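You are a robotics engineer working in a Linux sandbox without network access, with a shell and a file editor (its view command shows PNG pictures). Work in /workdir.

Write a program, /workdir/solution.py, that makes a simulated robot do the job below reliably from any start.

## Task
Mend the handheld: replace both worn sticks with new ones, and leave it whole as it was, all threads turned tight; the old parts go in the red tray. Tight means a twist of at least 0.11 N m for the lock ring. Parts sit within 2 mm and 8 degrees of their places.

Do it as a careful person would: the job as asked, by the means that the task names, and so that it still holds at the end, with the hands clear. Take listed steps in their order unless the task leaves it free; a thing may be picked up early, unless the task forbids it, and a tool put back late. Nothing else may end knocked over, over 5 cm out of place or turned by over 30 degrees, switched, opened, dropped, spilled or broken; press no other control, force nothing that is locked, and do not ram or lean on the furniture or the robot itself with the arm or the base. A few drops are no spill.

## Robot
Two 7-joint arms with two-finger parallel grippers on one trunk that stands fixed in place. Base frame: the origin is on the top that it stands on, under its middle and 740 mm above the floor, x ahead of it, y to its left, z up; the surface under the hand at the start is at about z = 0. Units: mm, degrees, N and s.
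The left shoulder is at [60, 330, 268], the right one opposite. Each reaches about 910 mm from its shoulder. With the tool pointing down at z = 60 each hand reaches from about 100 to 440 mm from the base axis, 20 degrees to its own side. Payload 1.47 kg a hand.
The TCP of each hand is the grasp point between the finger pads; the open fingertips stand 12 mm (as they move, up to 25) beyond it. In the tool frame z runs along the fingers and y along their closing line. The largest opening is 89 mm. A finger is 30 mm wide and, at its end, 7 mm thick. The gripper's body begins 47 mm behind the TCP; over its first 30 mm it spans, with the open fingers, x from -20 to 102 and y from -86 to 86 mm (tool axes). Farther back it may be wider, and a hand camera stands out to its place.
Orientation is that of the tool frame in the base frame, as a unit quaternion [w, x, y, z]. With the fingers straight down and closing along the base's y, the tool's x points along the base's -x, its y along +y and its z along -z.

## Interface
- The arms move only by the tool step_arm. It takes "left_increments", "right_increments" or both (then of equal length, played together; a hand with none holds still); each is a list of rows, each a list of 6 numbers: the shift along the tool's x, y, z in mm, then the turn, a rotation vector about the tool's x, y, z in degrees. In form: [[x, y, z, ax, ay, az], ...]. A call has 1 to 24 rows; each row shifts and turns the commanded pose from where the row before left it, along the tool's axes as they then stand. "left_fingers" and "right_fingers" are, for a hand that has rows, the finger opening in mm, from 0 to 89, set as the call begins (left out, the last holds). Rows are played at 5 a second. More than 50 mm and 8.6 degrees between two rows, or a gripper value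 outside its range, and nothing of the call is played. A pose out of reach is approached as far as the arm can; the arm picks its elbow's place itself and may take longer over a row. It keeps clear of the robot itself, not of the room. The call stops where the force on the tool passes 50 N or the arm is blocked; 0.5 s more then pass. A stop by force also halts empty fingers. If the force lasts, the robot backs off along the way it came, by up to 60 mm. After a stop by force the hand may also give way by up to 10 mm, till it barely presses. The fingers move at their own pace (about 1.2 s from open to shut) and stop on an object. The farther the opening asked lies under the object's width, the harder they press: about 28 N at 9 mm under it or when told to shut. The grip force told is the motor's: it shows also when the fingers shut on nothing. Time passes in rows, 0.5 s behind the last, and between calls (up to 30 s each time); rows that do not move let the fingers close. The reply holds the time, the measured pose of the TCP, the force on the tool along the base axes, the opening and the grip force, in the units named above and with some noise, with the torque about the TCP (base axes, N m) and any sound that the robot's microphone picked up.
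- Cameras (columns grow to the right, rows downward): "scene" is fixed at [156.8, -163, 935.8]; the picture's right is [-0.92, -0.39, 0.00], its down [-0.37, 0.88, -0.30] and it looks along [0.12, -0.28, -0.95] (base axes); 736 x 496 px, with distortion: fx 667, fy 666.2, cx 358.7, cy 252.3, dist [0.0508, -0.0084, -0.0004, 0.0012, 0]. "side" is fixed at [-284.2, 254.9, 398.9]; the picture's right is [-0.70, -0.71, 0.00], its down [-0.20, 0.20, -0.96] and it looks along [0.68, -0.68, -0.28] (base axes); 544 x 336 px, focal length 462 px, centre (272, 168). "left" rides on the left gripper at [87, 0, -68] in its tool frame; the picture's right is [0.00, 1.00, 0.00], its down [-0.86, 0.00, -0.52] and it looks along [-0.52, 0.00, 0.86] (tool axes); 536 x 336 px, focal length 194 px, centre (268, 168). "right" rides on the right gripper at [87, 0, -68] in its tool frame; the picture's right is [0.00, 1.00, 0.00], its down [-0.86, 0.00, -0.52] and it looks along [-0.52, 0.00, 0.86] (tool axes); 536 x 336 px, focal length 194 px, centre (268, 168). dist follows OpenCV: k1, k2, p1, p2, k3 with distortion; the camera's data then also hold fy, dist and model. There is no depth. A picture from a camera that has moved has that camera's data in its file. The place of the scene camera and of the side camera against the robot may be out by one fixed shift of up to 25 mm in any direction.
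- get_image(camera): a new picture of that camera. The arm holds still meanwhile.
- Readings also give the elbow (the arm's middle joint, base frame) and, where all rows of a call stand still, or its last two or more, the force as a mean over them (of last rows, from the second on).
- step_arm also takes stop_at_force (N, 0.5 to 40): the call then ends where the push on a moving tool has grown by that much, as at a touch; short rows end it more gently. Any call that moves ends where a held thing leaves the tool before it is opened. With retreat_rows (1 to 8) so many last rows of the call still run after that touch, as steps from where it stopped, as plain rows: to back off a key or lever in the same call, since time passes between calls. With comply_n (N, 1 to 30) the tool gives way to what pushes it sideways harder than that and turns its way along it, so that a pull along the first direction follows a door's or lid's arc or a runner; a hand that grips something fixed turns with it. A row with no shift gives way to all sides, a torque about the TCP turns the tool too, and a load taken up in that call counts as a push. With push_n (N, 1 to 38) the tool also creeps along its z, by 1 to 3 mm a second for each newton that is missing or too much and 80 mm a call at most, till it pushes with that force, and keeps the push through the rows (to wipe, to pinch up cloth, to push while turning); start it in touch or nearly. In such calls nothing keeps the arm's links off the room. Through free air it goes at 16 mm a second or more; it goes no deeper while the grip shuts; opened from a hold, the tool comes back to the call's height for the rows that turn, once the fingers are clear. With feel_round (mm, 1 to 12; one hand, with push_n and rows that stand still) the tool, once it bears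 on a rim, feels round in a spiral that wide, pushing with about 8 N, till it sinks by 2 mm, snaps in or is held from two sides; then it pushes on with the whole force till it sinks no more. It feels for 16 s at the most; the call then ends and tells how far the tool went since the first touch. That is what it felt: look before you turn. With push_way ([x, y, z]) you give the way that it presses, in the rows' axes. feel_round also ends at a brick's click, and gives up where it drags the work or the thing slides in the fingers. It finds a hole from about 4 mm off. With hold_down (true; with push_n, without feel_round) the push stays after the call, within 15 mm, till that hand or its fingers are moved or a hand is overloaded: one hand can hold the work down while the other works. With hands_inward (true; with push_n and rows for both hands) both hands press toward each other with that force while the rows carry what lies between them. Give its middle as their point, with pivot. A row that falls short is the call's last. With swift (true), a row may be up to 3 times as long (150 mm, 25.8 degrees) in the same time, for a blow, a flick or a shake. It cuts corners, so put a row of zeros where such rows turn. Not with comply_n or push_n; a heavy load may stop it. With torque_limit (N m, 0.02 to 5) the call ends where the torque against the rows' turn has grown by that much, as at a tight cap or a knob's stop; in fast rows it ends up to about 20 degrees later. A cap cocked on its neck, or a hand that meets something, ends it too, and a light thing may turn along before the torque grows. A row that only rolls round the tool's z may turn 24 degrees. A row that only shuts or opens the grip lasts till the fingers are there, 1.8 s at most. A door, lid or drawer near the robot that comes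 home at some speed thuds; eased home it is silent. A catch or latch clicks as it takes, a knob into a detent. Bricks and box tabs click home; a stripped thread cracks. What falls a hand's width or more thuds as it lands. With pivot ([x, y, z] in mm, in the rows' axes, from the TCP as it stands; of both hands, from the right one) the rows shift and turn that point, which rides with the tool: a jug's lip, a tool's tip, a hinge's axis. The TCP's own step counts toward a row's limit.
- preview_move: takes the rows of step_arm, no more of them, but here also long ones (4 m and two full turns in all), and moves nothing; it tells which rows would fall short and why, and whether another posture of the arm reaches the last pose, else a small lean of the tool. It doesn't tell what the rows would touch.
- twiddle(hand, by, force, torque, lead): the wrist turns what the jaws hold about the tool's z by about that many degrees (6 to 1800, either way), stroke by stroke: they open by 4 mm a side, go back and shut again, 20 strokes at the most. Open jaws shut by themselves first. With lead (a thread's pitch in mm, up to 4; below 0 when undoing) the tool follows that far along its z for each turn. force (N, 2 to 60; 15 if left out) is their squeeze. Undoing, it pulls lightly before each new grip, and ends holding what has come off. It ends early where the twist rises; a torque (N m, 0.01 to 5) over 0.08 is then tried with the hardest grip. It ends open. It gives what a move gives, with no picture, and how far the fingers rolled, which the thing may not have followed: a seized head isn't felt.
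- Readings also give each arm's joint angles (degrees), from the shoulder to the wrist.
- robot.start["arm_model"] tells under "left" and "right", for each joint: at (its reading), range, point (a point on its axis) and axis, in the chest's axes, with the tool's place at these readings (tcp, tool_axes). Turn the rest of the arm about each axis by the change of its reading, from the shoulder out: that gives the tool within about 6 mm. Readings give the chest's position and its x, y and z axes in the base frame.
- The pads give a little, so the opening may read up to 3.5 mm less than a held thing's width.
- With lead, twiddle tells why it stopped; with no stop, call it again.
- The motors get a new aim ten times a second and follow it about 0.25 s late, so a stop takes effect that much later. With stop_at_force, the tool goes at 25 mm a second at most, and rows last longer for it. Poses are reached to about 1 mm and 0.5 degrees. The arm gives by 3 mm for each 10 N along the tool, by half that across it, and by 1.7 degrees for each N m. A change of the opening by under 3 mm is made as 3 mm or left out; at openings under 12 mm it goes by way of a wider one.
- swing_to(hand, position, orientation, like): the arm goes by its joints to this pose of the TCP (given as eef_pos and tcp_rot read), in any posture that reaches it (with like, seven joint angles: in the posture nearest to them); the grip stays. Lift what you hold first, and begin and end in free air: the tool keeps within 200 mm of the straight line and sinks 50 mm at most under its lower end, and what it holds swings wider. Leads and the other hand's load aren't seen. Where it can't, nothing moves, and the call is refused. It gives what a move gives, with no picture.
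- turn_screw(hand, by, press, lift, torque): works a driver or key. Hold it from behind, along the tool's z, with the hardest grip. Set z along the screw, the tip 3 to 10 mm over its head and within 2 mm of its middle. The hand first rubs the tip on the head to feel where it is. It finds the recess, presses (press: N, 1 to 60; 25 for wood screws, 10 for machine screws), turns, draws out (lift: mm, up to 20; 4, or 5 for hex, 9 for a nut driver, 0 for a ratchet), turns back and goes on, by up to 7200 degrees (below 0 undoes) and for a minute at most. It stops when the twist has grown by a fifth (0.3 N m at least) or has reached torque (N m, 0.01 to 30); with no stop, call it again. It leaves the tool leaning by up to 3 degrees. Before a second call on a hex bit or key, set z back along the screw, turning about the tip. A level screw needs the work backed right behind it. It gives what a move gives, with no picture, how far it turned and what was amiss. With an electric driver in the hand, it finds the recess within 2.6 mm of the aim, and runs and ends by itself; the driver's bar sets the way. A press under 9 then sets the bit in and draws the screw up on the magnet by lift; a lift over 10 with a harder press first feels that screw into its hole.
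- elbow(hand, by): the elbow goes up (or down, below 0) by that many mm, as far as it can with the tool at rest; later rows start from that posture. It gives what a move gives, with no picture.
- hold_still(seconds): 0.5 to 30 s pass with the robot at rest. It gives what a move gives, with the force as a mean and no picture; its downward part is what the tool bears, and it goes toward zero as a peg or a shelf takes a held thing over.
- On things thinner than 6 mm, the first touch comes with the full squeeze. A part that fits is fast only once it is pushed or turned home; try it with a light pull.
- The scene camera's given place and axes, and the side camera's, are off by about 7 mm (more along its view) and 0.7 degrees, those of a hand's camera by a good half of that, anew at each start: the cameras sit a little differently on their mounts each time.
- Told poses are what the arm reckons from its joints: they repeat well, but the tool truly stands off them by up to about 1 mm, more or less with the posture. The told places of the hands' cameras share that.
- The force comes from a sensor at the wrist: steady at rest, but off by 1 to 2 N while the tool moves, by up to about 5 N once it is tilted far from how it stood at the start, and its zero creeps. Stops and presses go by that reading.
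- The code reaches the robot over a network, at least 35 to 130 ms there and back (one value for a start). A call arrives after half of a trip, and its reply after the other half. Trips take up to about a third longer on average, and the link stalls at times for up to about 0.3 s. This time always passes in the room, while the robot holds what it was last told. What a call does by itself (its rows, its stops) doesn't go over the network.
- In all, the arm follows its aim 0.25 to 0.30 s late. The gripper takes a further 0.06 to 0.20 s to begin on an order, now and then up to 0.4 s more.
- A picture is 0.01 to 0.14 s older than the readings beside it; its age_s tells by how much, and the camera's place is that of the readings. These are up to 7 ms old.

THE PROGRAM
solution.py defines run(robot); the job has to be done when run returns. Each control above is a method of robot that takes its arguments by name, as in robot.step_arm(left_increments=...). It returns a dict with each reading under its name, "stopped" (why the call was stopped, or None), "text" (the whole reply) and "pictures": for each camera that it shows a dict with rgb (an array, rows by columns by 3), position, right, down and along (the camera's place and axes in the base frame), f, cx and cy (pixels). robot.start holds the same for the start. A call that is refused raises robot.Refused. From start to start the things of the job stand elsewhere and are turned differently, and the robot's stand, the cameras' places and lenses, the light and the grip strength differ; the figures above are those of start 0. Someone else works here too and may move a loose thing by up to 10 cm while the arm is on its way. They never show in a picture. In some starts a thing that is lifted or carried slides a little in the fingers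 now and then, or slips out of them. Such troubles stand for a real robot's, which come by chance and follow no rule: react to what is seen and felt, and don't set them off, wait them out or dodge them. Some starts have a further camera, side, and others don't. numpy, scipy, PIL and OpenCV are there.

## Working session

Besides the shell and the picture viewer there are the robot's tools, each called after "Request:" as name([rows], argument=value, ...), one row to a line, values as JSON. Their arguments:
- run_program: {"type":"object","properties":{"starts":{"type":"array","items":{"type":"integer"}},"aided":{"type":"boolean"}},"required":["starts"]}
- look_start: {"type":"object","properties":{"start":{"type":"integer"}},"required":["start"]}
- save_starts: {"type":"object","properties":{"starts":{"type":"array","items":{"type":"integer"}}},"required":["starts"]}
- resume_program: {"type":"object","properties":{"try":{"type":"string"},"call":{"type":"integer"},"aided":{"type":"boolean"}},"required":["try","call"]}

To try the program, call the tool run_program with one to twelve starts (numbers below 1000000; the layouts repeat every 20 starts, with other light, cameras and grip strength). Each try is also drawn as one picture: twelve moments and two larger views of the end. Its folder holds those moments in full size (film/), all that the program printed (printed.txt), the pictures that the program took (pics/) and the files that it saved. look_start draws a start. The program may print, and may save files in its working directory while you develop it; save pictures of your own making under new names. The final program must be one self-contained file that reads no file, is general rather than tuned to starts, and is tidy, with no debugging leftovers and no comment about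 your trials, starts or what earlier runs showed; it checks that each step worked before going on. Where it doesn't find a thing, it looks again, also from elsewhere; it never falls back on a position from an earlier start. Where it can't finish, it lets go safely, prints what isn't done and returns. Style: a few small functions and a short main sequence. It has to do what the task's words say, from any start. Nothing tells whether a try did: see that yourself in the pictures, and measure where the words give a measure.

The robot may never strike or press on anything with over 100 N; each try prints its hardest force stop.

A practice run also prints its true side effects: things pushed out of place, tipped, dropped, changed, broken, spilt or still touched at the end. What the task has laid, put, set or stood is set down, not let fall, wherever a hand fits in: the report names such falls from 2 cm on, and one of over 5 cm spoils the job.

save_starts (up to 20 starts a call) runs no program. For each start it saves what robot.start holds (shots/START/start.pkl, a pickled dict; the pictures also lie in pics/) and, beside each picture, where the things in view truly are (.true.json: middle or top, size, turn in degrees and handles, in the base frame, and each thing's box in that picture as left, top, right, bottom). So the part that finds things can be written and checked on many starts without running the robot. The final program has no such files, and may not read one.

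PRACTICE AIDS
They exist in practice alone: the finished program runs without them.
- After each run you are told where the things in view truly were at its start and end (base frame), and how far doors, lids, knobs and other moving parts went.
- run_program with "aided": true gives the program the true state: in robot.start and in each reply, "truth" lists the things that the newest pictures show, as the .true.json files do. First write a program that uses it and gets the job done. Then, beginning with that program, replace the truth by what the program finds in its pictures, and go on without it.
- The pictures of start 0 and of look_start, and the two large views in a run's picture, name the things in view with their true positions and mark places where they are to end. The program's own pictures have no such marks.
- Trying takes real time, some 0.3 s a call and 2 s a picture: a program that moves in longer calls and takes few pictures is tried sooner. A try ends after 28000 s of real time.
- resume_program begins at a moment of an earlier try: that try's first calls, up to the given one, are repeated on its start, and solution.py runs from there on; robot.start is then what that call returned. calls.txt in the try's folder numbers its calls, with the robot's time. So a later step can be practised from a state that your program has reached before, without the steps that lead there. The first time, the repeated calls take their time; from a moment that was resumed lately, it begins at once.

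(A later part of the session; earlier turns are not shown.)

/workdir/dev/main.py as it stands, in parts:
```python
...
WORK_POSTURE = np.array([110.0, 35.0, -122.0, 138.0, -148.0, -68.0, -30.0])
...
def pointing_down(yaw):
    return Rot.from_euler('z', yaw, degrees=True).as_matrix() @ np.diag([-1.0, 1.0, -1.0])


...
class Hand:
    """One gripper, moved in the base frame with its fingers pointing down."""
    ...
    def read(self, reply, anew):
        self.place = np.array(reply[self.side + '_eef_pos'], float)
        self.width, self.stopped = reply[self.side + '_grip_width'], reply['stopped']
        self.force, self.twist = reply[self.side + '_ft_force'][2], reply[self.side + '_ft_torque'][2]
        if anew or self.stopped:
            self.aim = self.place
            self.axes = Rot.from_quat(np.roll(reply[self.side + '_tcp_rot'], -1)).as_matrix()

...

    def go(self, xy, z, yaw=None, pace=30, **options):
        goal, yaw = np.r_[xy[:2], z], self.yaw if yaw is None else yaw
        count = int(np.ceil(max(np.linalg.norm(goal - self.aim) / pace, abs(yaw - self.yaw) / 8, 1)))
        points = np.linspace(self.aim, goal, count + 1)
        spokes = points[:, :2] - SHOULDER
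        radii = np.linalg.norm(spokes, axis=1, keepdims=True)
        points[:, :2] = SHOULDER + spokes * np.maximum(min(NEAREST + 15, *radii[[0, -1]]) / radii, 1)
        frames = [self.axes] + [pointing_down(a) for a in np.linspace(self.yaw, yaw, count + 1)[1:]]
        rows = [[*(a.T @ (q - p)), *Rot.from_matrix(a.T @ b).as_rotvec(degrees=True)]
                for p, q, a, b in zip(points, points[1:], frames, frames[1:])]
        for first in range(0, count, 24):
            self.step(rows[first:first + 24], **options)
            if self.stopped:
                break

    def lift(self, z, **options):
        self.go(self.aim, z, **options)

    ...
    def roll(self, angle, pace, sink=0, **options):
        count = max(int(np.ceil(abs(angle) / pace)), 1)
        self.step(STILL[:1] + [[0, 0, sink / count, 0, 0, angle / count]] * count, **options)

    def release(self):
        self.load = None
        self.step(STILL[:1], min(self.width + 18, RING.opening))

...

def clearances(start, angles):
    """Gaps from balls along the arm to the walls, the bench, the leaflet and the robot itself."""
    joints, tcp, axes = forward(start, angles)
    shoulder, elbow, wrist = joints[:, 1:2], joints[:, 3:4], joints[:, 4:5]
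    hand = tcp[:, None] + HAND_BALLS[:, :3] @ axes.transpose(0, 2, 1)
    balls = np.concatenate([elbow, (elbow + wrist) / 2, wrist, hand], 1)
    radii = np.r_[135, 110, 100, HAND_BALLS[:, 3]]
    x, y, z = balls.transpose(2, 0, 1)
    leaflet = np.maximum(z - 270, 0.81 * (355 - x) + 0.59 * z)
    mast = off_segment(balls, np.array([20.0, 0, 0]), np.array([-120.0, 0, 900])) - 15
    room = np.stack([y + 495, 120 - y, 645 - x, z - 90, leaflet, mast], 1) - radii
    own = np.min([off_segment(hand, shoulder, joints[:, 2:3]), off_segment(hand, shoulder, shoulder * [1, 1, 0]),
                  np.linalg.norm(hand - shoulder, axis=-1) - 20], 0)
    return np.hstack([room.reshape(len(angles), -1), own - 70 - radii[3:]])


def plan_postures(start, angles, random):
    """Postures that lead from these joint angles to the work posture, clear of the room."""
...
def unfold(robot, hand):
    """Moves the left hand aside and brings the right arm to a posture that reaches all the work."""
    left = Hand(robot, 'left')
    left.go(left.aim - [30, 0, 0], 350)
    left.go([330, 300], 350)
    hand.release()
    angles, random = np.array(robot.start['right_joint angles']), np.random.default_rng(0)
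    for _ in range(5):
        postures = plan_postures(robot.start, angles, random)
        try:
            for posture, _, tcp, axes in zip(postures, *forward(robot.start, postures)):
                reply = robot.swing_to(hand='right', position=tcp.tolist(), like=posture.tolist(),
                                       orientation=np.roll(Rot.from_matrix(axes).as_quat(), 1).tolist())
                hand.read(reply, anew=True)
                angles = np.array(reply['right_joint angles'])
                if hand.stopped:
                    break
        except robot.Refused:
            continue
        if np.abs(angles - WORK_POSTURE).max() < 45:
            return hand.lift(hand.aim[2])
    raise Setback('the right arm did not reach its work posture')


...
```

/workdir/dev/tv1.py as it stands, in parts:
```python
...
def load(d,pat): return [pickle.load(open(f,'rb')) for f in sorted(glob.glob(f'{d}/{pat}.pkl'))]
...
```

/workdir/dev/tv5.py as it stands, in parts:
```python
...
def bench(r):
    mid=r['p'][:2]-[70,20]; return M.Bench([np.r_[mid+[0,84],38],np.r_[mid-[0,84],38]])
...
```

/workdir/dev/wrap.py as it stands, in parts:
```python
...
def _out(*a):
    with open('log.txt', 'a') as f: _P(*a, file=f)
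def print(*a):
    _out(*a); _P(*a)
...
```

View /workdir/runs/035_start251/film.png

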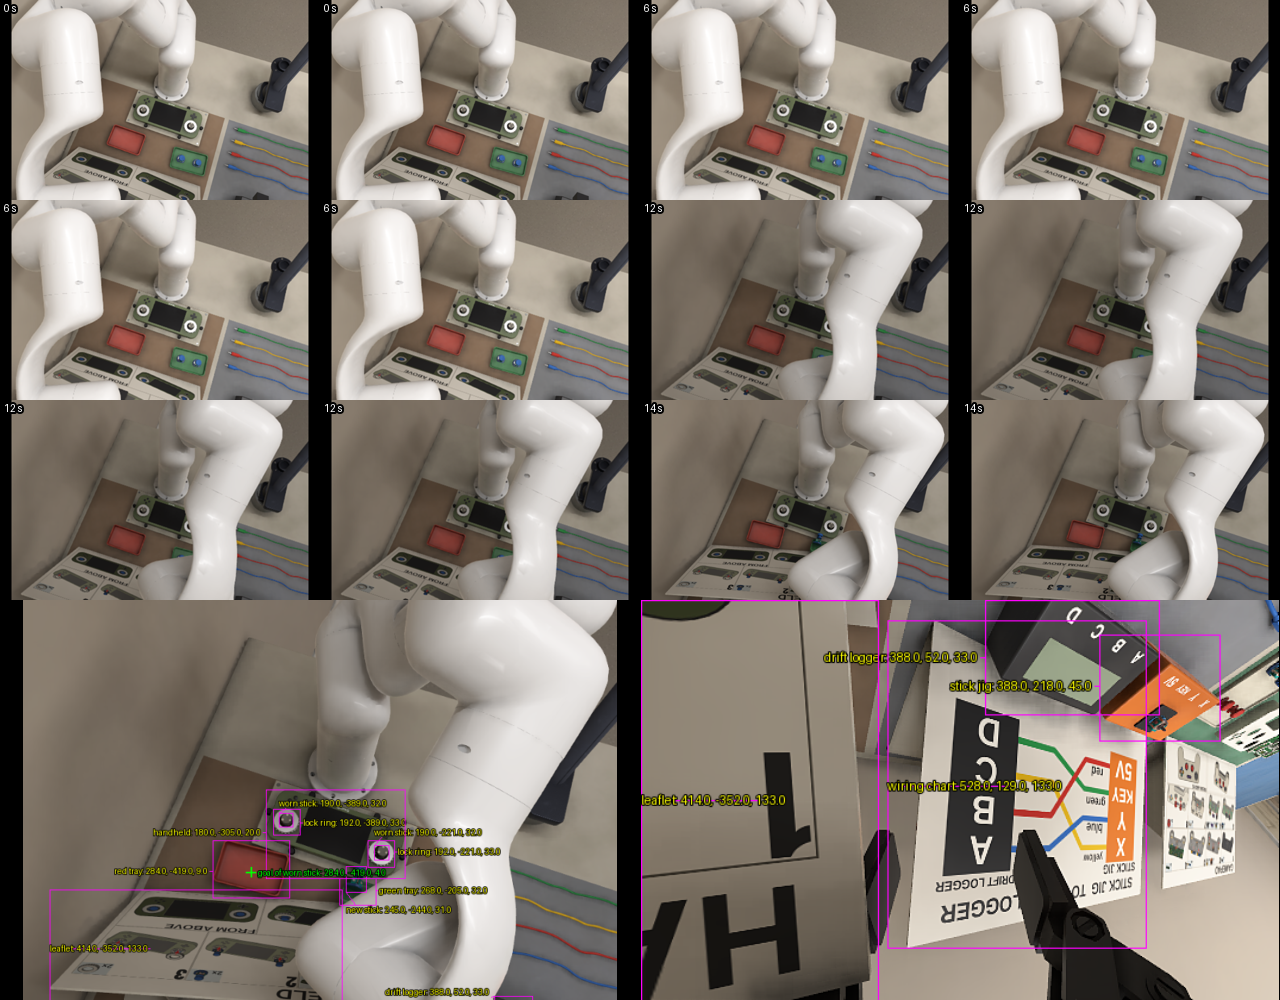

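Request:
save_starts(starts=[251])

```text
shots/251: start.pkl, pics/000_scene.true.json, pics/000_right.true.json, pics/000_left.true.json, pics/000_side.true.json
```

Request:
save_starts(starts=[1011,1031,1051,1071,1091,1111,1131,1151,1171,1191,1013,1033,1053,1073,1093,1113,1133,1153,1173,1193])

```text
shots/1011: start.pkl, pics/000_scene.true.json, pics/000_right.true.json, pics/000_left.true.json, pics/000_side.true.json
shots/1031: start.pkl, pics/000_scene.true.json, pics/000_right.true.json, pics/000_left.true.json, pics/000_side.true.json
shots/1051: start.pkl, pics/000_scene.true.json, pics/000_right.true.json, pics/000_left.true.json, pics/000_side.true.json
shots/1071: start.pkl, pics/000_scene.true.json, pics/000_right.true.json, pics/000_left.true.json, pics/000_side.true.json
shots/1091: start.pkl, pics/000_scene.true.json, pics/000_right.true.json, pics/000_left.true.json, pics/000_side.true.json
shots/1111: start.pkl, pics/000_scene.true.json, pics/000_right.true.json, pics/000_left.true.json, pics/000_side.true.json
shots/1131: start.pkl, pics/000_scene.true.json, pics/000_right.true.json, pics/000_left.true.json, pics/000_side.true.json
shots/1151: start.pkl, pics/000_scene.true.json, pics/000_right.true.json, pics/000_left.true.json, pics/000_side.true.json
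shots/1171: start.pkl, pics/000_scene.true.json, pics/000_right.true.json, pics/000_left.true.json, pics/000_side.true.json
shots/1191: start.pkl, pics/000_scene.true.json, pics/000_right.true.json, pics/000_left.true.json, pics/000_side.true.json
shots/1013: start.pkl, pics/000_scene.true.json, pics/000_right.true.json, pics/000_left.true.json, pics/000_side.true.json
shots/1033: start.pkl, pics/000_scene.true.json, pics/000_right.true.json, pics/000_left.true.json, pics/000_side.true.json
shots/1053: start.pkl, pics/000_scene.true.json, pics/000_right.true.json, pics/000_left.true.json, pics/000_side.true.json
shots/1073: start.pkl, pics/000_scene.true.json, pics/000_right.true.json, pics/000_left.true.json, pics/000_side.true.json
start 1093: the simulator could not run this start; take another
shots/1113: start.pkl, pics/000_scene.true.json, pics/000_right.true.json, pics/000_left.true.json, pics/000_side.true.json
shots/1133: start.pkl, pics/000_scene.true.json, pics/000_right.true.json, pics/000_left.true.json, pics/000_side.true.json
shots/1153: start.pkl, pics/000_scene.true.json, pics/000_right.true.json, pics/000_left.true.json, pics/000_side.true.json
shots/1173: start.pkl, pics/000_scene.true.json, pics/000_right.true.json, pics/000_left.true.json, pics/000_side.true.json
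shots/1193: start.pkl, pics/000_scene.true.json, pics/000_right.true.json, pics/000_left.true.json, pics/000_side.true.json
```

```bash
cd /workdir; cat > dev/poses.py <<'EOF'
import sys,glob,pickle,json,numpy as np
sys.path.insert(0,'dev'); import main as M
from scipy.spatial.transform import Rotation as Rot
np.set_printoptions(precision=0,suppress=True,linewidth=200)
rows=[]
for f in glob.glob('shots/*/start.pkl'):
    n=int(f.split('/')[1]); s=pickle.load(open(f,'rb'))
    R=Rot.from_quat(np.roll(s['right_tcp_rot'],-1)).as_matrix()
    rows.append((n%20,n,s['right_eef_pos'],R[2,2],s['right_joint angles'],s['left_eef_pos'],M.clearances(s,np.array([s['right_joint angles']])).min()))
sel=set(map(int,sys.argv[1:]))
for r in sorted(rows):
    if not sel or r[0] in sel: print(r[0],r[1],np.array(r[2]),round(r[3],2),np.array(r[4]),'L',np.array(r[5]),round(r[6]))
EOF
python dev/poses.py 11 13
```

```text
11 11 [ 550. -330.  334.] -1.0 [ 104.  -30.  -84.   96.  -30.   88. -158.] L [463.  -8. 334.] -95
11 31 [ 434. -330.  282.] -1.0 [  51.  -29.  -42.  127.  -19.   76. -162.] L [455. -82. 282.] -75
11 51 [ 434. -330.  313.] -1.0 [  59.  -32.  -46.  122.  -23.   82. -159.] L [385. -74. 314.] -96
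11 71 [ 550. -330.  227.] -1.0 [ 104.  -31.  -91.  111.  -32.   72. -156.] L [460. -48. 227.] -103
11 91 [ 550. -330.  332.] -1.0 [ 104.  -30.  -84.   96.  -30.   88. -158.] L [388. -54. 332.] -94
11 111 [ 550. -330.  336.] -1.0 [ 105.  -32.  -83.   95.  -31.   89. -156.] L [390. -41. 336.] -100
11 131 [ 434. -330.  227.] -1.0 [-38. -22.  34. 135.  14.  64. 168.] L [457. -67. 227.] 42
11 151 [ 434. -330.  297.] -1.0 [-61. -34.  48. 125.  25.  80. 157.] L [517.  -4. 297.] 64
11 171 [ 550. -330.  350.] -1.0 [ 105.  -29.  -85.   93.  -29.   90. -159.] L [463.  -7. 350.] -88
11 251 [ 549. -330.  226.] -1.0 [ 104.  -31.  -91.  111.  -32.   72. -156.] L [460. -51. 227.] -104
11 1011 [ 550. -330.  330.] -1.0 [ 103.  -27.  -86.   96.  -27.   86. -160.] L [389. -48. 330.] -82
11 1031 [ 434. -330.  226.] -1.0 [-36. -22.  33. 135.  13.  64. 169.] L [461. -43. 227.] 42
11 1051 [ 434. -330.  277.] -1.0 [  51.  -29.  -42.  128.  -20.   75. -162.] L [455. -82. 276.] -75
11 1071 [ 550. -330.  275.] -1.0 [-102.  -26.   88.  105.   27.   77.  160.] L [461. -35. 275.] -23
11 1091 [ 550. -331.  263.] -1.0 [ 102.  -26.  -90.  107.  -27.   75. -160.] L [462. -25. 263.] -84
11 1111 [ 550. -330.  330.] -1.0 [ 103.  -27.  -86.   97.  -27.   86. -160.] L [387. -58. 330.] -84
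11 1131 [ 434. -330.  226.] -1.0 [-36. -22.  33. 135.  13.  64. 169.] L [461. -37. 227.] 42
11 1151 [ 550. -330.  227.] -1.0 [ 104.  -31.  -91.  111.  -32.   72. -156.] L [458. -73. 227.] -103
11 1171 [ 550. -331.  286.] -1.0 [ 102.  -25.  -88.  104.  -26.   78. -160.] L [510. -30. 286.] -81
11 1191 [ 550. -331.  341.] -1.0 [ 105.  -30.  -84.   94.  -29.   89. -158.] L [385. -72. 340.] -92
13 13 [ 434. -330.  271.] -1.0 [-42. -25.  36. 129.  15.  72. 166.] L [462. -15. 271.] 68
13 33 [ 434. -330.  226.] -1.0 [  89.   70. -118.  130.   57.   96.  131.] L [457. -74. 227.] 15
13 53 [ 434. -330.  256.] -1.0 [-28. -22.  25. 132.  10.  68. 172.] L [458. -60. 256.] 59
13 73 [ 549. -330.  321.] -1.0 [-102.  -22.   89.   98.   22.   83.  163.] L [463. -16. 322.] 21
13 93 [ 550. -330.  294.] -1.0 [-102.  -25.   88.  103.   25.   79.  161.] L [387. -60. 294.] -7
13 133 [ 434. -330.  252.] -1.0 [  87.   70. -121.  127.   55.  100.  131.] L [461. -38. 252.] 23
13 173 [ 434. -330.  226.] -1.0 [  89.   70. -118.  130.   57.   96.  132.] L [459. -54. 227.] 16
13 1013 [ 550. -330.  301.] -1.0 [-102.  -26.   87.  101.   26.   81.  160.] L [388. -53. 301.] 1
13 1033 [ 549. -330.  334.] -1.0 [-103.  -18.   91.   97.   18.   84.  166.] L [462. -26. 334.] 33
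13 1053 [ 434. -330.  216.] -1.0 [  94.   61. -116.  132.   52.   88.  136.] L [463. -19. 356.] 7
13 1073 [ 550. -330.  333.] -1.0 [-103.  -24.   87.   96.   24.   86.  162.] L [391. -29. 333.] 34
13 1113 [ 550. -330.  319.] -1.0 [-102.  -22.   89.   99.   22.   82.  163.] L [387. -56. 319.] 19
13 1133 [ 434. -330.  271.] -1.0 [-23. -21.  20. 130.   8.  70. 173.] L [455. -85. 271.] 68
13 1153 [ 434. -330.  227.] -1.0 [  88.   72. -118.  130.   58.   98.  131.] L [460. -48. 227.] 18
13 1173 [ 434. -330.  226.] -1.0 [  89.   70. -118.  130.   57.   96.  132.] L [458. -66. 227.] 15
13 1193 [ 550. -330.  325.] -1.0 [-102.  -22.   88.   98.   22.   83.  163.] L [390. -43. 325.] 25
```

```bash
cd /workdir; python - <<'EOF'
s=open('dev/main.py').read()
def rep(a,b,n=1):
    global s
    assert s.count(a)==n,(s.count(a),a)
    s=s.replace(a,b)
rep("""    def go(self, xy, z, yaw=None, pace=30, **options):
        goal, yaw = np.r_[xy[:2], z], self.yaw if yaw is None else yaw
        count = int(np.ceil(max(np.linalg.norm(goal - self.aim) / pace, abs(yaw - self.yaw) / 8, 1)))
""","""    def go(self, xy, z, yaw=None, lean=0, pace=30, **options):
        \"\"\"Moves straight, but round the shoulder; lean tips the camera's side up.\"\"\"
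        goal, yaw = np.r_[xy[:2], z], self.yaw if yaw is None else yaw
        tilts = Rot.from_matrix(pointing_down(self.yaw).T @ self.axes).as_rotvec(degrees=True), [0, lean, 0]
        turn = np.hypot(yaw - self.yaw, np.linalg.norm(tilts[0] - tilts[1]))
        count = int(np.ceil(max(np.linalg.norm(goal - self.aim) / pace, turn / 8, 1)))
""")
rep("""        frames = [self.axes] + [pointing_down(a) for a in np.linspace(self.yaw, yaw, count + 1)[1:]]
""","""        frames = [pointing_down(angle) @ Rot.from_rotvec(tilt, degrees=True).as_matrix()
                  for angle, tilt in zip(np.linspace(self.yaw, yaw, count + 1), np.linspace(*tilts, count + 1))]
""")
rep("""def clearances(start, angles):""",'''def over_boards(x, z):
    """How far a point is above the boards that lean at the back of the bench."""
    return np.maximum(z - 270, 0.81 * (355 - x) + 0.59 * z)


def clearances(start, angles):''')
rep("""    leaflet = np.maximum(z - 270, 0.81 * (355 - x) + 0.59 * z)
""","")
rep("z - 90, leaflet, mast]","z - 90, over_boards(x, z), mast]")
rep("the bench, the leaflet and","the bench, the boards and")
rep("""    hand.release()
    angles, random = np.array(robot.start['right_joint angles']), np.random.default_rng(0)
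    for _ in range(5):
        postures = plan_postures(robot.start, angles, random)
""","""    hand.release()
    random = np.random.default_rng(0)
    for _ in range(5):
        if over_boards(*hand.aim[::2]) < 60:
            hand.lift(335)
        postures = plan_postures(robot.start, hand.joints, random)
""")
rep("""                angles = np.array(reply['right_joint angles'])
""","")
rep("np.abs(angles - WORK_POSTURE).max() < 45","np.abs(hand.joints - WORK_POSTURE).max() < 45")
rep("""        self.width, self.stopped =""","""        self.joints = np.array(reply[self.side + '_joint angles'])
        self.width, self.stopped =""")
open('dev/main.py','w').write(s)
EOF
cat > dev/exp7.py <<'EOF'

def run(robot):
    hand = Hand(robot, 'right')
    rd = Hand.read
    def read(self, reply, anew):
        rd(self, reply, anew)
        if self.side == 'right': _out(reply['t'], self.place, self.joints, reply['right_elbow'], reply['stopped'])
    Hand.read = read
    unfold(robot, hand)
EOF
cat dev/main.py dev/wrap.py dev/exp7.py > solution.py; python -c "import solution"
```

```text
(no output)
```

Request:
run_program(starts=[251,1091,1171,1071,93], aided=true)

```text
start 251: the program ran to its end; ended at 16 s after 9 calls; force stops 0; side effects: none; picture: runs/038_start251/film.png
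truly, at the start (base frame, mm): new stick middle [295.0, -164.0, 22.0], turned -86.0 degrees; new stick middle [299.0, -218.0, 22.0], turned -86.0 degrees; lock ring middle [192.0, -221.0, 33.0], turned -90.0 degrees; lock ring middle [192.0, -389.0, 33.0], turned -90.0 degrees; worn stick middle [190.0, -221.0, 32.0], turned -90.0 degrees; worn stick middle [190.0, -389.0, 32.0], turned -90.0 degrees; red tray top [301.0, -410.0, 4.0], turned -90.0 degrees; leaflet middle [464.0, -340.0, 133.0], turned -88.0 degrees; drift logger middle [388.0, 52.0, 33.0], turned -90.0 degrees; wiring chart middle [536.0, 135.0, 133.0], turned -90.0 degrees; blue plug middle [270.0, -55.0, 6.0], turned -180.0 degrees; green tray middle [299.0, -191.0, 6.0], turned -86.0 degrees; red plug middle [227.0, -55.0, 6.0], turned -180.0 degrees; stick jig middle [388.0, 218.0, 45.0], turned -90.0 degrees; red tray middle [301.0, -410.0, 9.0], turned -90.0 degrees; yellow plug middle [184.0, -55.0, 6.0], turned -180.0 degrees
truly, at the end (base frame, mm): new stick middle [295.0, -164.0, 22.0], turned -86.0 degrees; new stick middle [299.0, -218.0, 22.0], turned -86.0 degrees; lock ring middle [192.0, -221.0, 33.0], turned -90.0 degrees; lock ring middle [192.0, -389.0, 33.0], turned -90.0 degrees; worn stick middle [190.0, -221.0, 32.0], turned -90.0 degrees; worn stick middle [190.0, -389.0, 32.0], turned -90.0 degrees; red tray top [301.0, -410.0, 4.0], turned -90.0 degrees; leaflet middle [464.0, -340.0, 133.0], turned -88.0 degrees; green tray middle [299.0, -191.0, 6.0], turned -86.0 degrees; handheld middle [180.0, -305.0, 20.0], turned -90.0 degrees; red tray middle [301.0, -410.0, 9.0], turned -90.0 degrees; blue plug middle [270.0, -55.0, 6.0], turned -180.0 degrees; red plug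 middle [227.0, -55.0, 6.0], turned -180.0 degrees; yellow plug middle [184.0, -55.0, 6.0], turned -180.0 degrees; stick jig middle [388.0, 218.0, 45.0], turned -90.0 degrees; green plug middle [141.0, -55.0, 6.0], turned -180.0 degrees

start 1091: the program ran to its end; ended at 15 s after 9 calls; force stops 0; side effects: none; picture: runs/038_start1091/film.png
truly, at the start (base frame, mm): new stick middle [295.0, -164.0, 22.0], turned -86.0 degrees; new stick middle [299.0, -218.0, 22.0], turned -86.0 degrees; lock ring middle [192.0, -221.0, 33.0], turned -90.0 degrees; lock ring middle [192.0, -389.0, 33.0], turned -90.0 degrees; worn stick middle [190.0, -221.0, 32.0], turned -90.0 degrees; worn stick middle [190.0, -389.0, 32.0], turned -90.0 degrees; red tray top [301.0, -410.0, 4.0], turned -90.0 degrees; leaflet middle [464.0, -340.0, 133.0], turned -88.0 degrees; wiring chart middle [536.0, 135.0, 133.0], turned -90.0 degrees; drift logger middle [388.0, 52.0, 33.0], turned -90.0 degrees; blue plug middle [270.0, -55.0, 6.0], turned -180.0 degrees; stick jig middle [388.0, 218.0, 45.0], turned -90.0 degrees; green tray middle [299.0, -191.0, 6.0], turned -86.0 degrees; red plug middle [227.0, -55.0, 6.0], turned -180.0 degrees; red tray middle [301.0, -410.0, 9.0], turned -90.0 degrees; yellow plug middle [184.0, -55.0, 6.0], turned -180.0 degrees
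truly, at the end (base frame, mm): new stick middle [295.0, -164.0, 22.0], turned -86.0 degrees; new stick middle [299.0, -218.0, 22.0], turned -86.0 degrees; lock ring middle [192.0, -221.0, 33.0], turned -90.0 degrees; lock ring middle [192.0, -389.0, 33.0], turned -90.0 degrees; worn stick middle [190.0, -221.0, 32.0], turned -90.0 degrees; worn stick middle [190.0, -389.0, 32.0], turned -90.0 degrees; red tray top [301.0, -410.0, 4.0], turned -90.0 degrees; leaflet middle [464.0, -340.0, 133.0], turned -88.0 degrees; green tray middle [299.0, -191.0, 6.0], turned -86.0 degrees; handheld middle [180.0, -305.0, 20.0], turned -90.0 degrees; red tray middle [301.0, -410.0, 9.0], turned -90.0 degrees; blue plug middle [270.0, -55.0, 6.0], turned -180.0 degrees; red plug middle [227.0, -55.0, 6.0], turned -180.0 degrees; yellow plug middle [184.0, -55.0, 6.0], turned -180.0 degrees; stick jig middle [388.0, 218.0, 45.0], turned -90.0 degrees; green plug middle [141.0, -55.0, 6.0], turned -180.0 degrees

start 1171: the program ran to its end; ended at 15 s after 9 calls; force stops 1, the hardest at 50 N; side effects: none; picture: runs/038_start1171/film.png
truly, at the start (base frame, mm): new stick middle [295.0, -164.0, 22.0], turned -86.0 degrees; new stick middle [299.0, -218.0, 22.0], turned -86.0 degrees; lock ring middle [192.0, -221.0, 33.0], turned -90.0 degrees; lock ring middle [192.0, -389.0, 33.0], turned -90.0 degrees; worn stick middle [190.0, -221.0, 32.0], turned -90.0 degrees; worn stick middle [190.0, -389.0, 32.0], turned -90.0 degrees; red tray top [301.0, -410.0, 4.0], turned -90.0 degrees; leaflet middle [464.0, -340.0, 133.0], turned -88.0 degrees; wiring chart middle [536.0, 135.0, 133.0], turned -90.0 degrees; drift logger middle [388.0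, 52.0, 33.0], turned -90.0 degrees; blue plug middle [270.0, -55.0, 6.0], turned -180.0 degrees; stick jig middle [388.0, 218.0, 45.0], turned -90.0 degrees; red tray middle [301.0, -410.0, 9.0], turned -90.0 degrees; green tray middle [299.0, -191.0, 6.0], turned -86.0 degrees; red plug middle [227.0, -55.0, 6.0], turned -180.0 degrees; yellow plug middle [184.0, -55.0, 6.0], turned -180.0 degrees
truly, at the end (base frame, mm): new stick middle [279.0, -168.0, 22.0], turned -93.0 degrees; new stick middle [281.0, -224.0, 22.0], turned -113.0 degrees; lock ring middle [192.0, -221.0, 33.0], turned -90.0 degrees; lock ring middle [192.0, -389.0, 33.0], turned -90.0 degrees; worn stick middle [190.0, -221.0, 32.0], turned -90.0 degrees; worn stick middle [190.0, -389.0, 32.0], turned -90.0 degrees; red tray top [291.0, -412.0, 4.0], turned -86.0 degrees; leaflet middle [422.0, -370.0, 133.0], turned -86.0 degrees; drift logger middle [388.0, 52.0, 33.0], turned -90.0 degrees; green tray middle [278.0, -199.0, 6.0], turned -87.0 degrees; stick jig middle [388.0, 218.0, 45.0], turned -90.0 degrees; blue plug middle [270.0, -55.0, 6.0], turned -180.0 degrees; wiring chart middle [536.0, 135.0, 133.0], turned -90.0 degrees; red plug middle [227.0, -55.0, 6.0], turned -180.0 degrees; yellow plug middle [184.0, -55.0, 6.0], turned -180.0 degrees; red tray middle [291.0, -412.0, 9.0], turned -86.0 degrees

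start 1071: the program ran to its end; ended at 18 s after 9 calls; force stops 0; side effects: none; picture: runs/038_start1071/film.png
truly, at the start (base frame, mm): new stick middle [295.0, -164.0, 22.0], turned -86.0 degrees; new stick middle [299.0, -218.0, 22.0], turned -86.0 degrees; lock ring middle [192.0, -221.0, 33.0], turned -90.0 degrees; lock ring middle [192.0, -389.0, 33.0], turned -90.0 degrees; worn stick middle [190.0, -221.0, 32.0], turned -90.0 degrees; worn stick middle [190.0, -389.0, 32.0], turned -90.0 degrees; red tray top [301.0, -410.0, 4.0], turned -90.0 degrees; leaflet middle [464.0, -340.0, 133.0], turned -88.0 degrees; wiring chart middle [536.0, 135.0, 133.0], turned -90.0 degrees; drift logger middle [388.0, 52.0, 33.0], turned -90.0 degrees; blue plug middle [270.0, -55.0, 6.0], turned -180.0 degrees; green tray middle [299.0, -191.0, 6.0], turned -86.0 degrees; stick jig middle [388.0, 218.0, 45.0], turned -90.0 degrees; red plug middle [227.0, -55.0, 6.0], turned -180.0 degrees; red tray middle [301.0, -410.0, 9.0], turned -90.0 degrees; yellow plug middle [184.0, -55.0, 6.0], turned -180.0 degrees
truly, at the end (base frame, mm): new stick middle [295.0, -164.0, 22.0], turned -86.0 degrees; new stick middle [299.0, -218.0, 22.0], turned -86.0 degrees; lock ring middle [192.0, -221.0, 33.0], turned -90.0 degrees; lock ring middle [192.0, -389.0, 33.0], turned -90.0 degrees; worn stick middle [190.0, -221.0, 32.0], turned -90.0 degrees; worn stick middle [190.0, -389.0, 32.0], turned -90.0 degrees; red tray top [301.0, -410.0, 4.0], turned -90.0 degrees; leaflet middle [464.0, -340.0, 133.0], turned -88.0 degrees; green tray middle [299.0, -191.0, 6.0], turned -86.0 degrees; handheld middle [180.0, -305.0, 20.0], turned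 -90.0 degrees; red tray middle [301.0, -410.0, 9.0], turned -90.0 degrees; blue plug middle [270.0, -55.0, 6.0], turned -180.0 degrees; red plug middle [227.0, -55.0, 6.0], turned -180.0 degrees; yellow plug middle [184.0, -55.0, 6.0], turned -180.0 degrees; stick jig middle [388.0, 218.0, 45.0], turned -90.0 degrees; wiring chart middle [536.0, 135.0, 133.0], turned -90.0 degrees

start 93: the program ran to its end; ended at 17 s after 9 calls; force stops 0; side effects: none; picture: runs/038_start93/film.png
truly, at the start (base frame, mm): new stick middle [305.0, -76.0, 22.0], turned -93.0 degrees; new stick middle [302.0, -130.0, 22.0], turned -93.0 degrees; lock ring middle [192.0, -121.0, 33.0], turned -90.0 degrees; lock ring middle [192.0, -289.0, 33.0], turned -90.0 degrees; worn stick middle [190.0, -121.0, 32.0], turned -90.0 degrees; worn stick middle [190.0, -289.0, 32.0], turned -90.0 degrees; red tray top [289.0, -251.0, 4.0], turned -80.0 degrees; leaflet middle [475.0, -247.0, 133.0], turned -86.0 degrees; green tray middle [305.0, -103.0, 6.0], turned -93.0 degrees; blue plug middle [270.0, 45.0, 6.0], turned -180.0 degrees; drift logger middle [388.0, 152.0, 33.0], turned -90.0 degrees; red tray middle [289.0, -251.0, 9.0], turned -80.0 degrees; yellow plug middle [184.0, 45.0, 6.0], turned -180.0 degrees; handheld middle [180.0, -205.0, 20.0], turned -90.0 degrees; wiring chart middle [536.0, 235.0, 133.0], turned -90.0 degrees; green plug middle [141.0, 45.0, 6.0], turned -180.0 degrees
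truly, at the end (base frame, mm): new stick middle [305.0, -76.0, 22.0], turned -93.0 degrees; new stick middle [302.0, -130.0, 22.0], turned -93.0 degrees; lock ring middle [192.0, -121.0, 33.0], turned -90.0 degrees; lock ring middle [192.0, -289.0, 33.0], turned -90.0 degrees; worn stick middle [190.0, -121.0, 32.0], turned -90.0 degrees; worn stick middle [190.0, -289.0, 32.0], turned -90.0 degrees; red tray top [289.0, -251.0, 4.0], turned -80.0 degrees; red tray middle [289.0, -251.0, 9.0], turned -80.0 degrees; leaflet middle [475.0, -247.0, 133.0], turned -86.0 degrees; handheld middle [180.0, -205.0, 20.0], turned -90.0 degrees; green tray middle [305.0, -103.0, 6.0], turned -93.0 degrees; stick jig middle [388.0, 318.0, 45.0], turned -90.0 degrees; wiring chart middle [536.0, 235.0, 133.0], turned -90.0 degrees; drift logger middle [388.0, 152.0, 33.0], turned -90.0 degrees; blue plug middle [270.0, 45.0, 6.0], turned -180.0 degrees; red plug middle [227.0, 45.0, 6.0], turned -180.0 degrees
```

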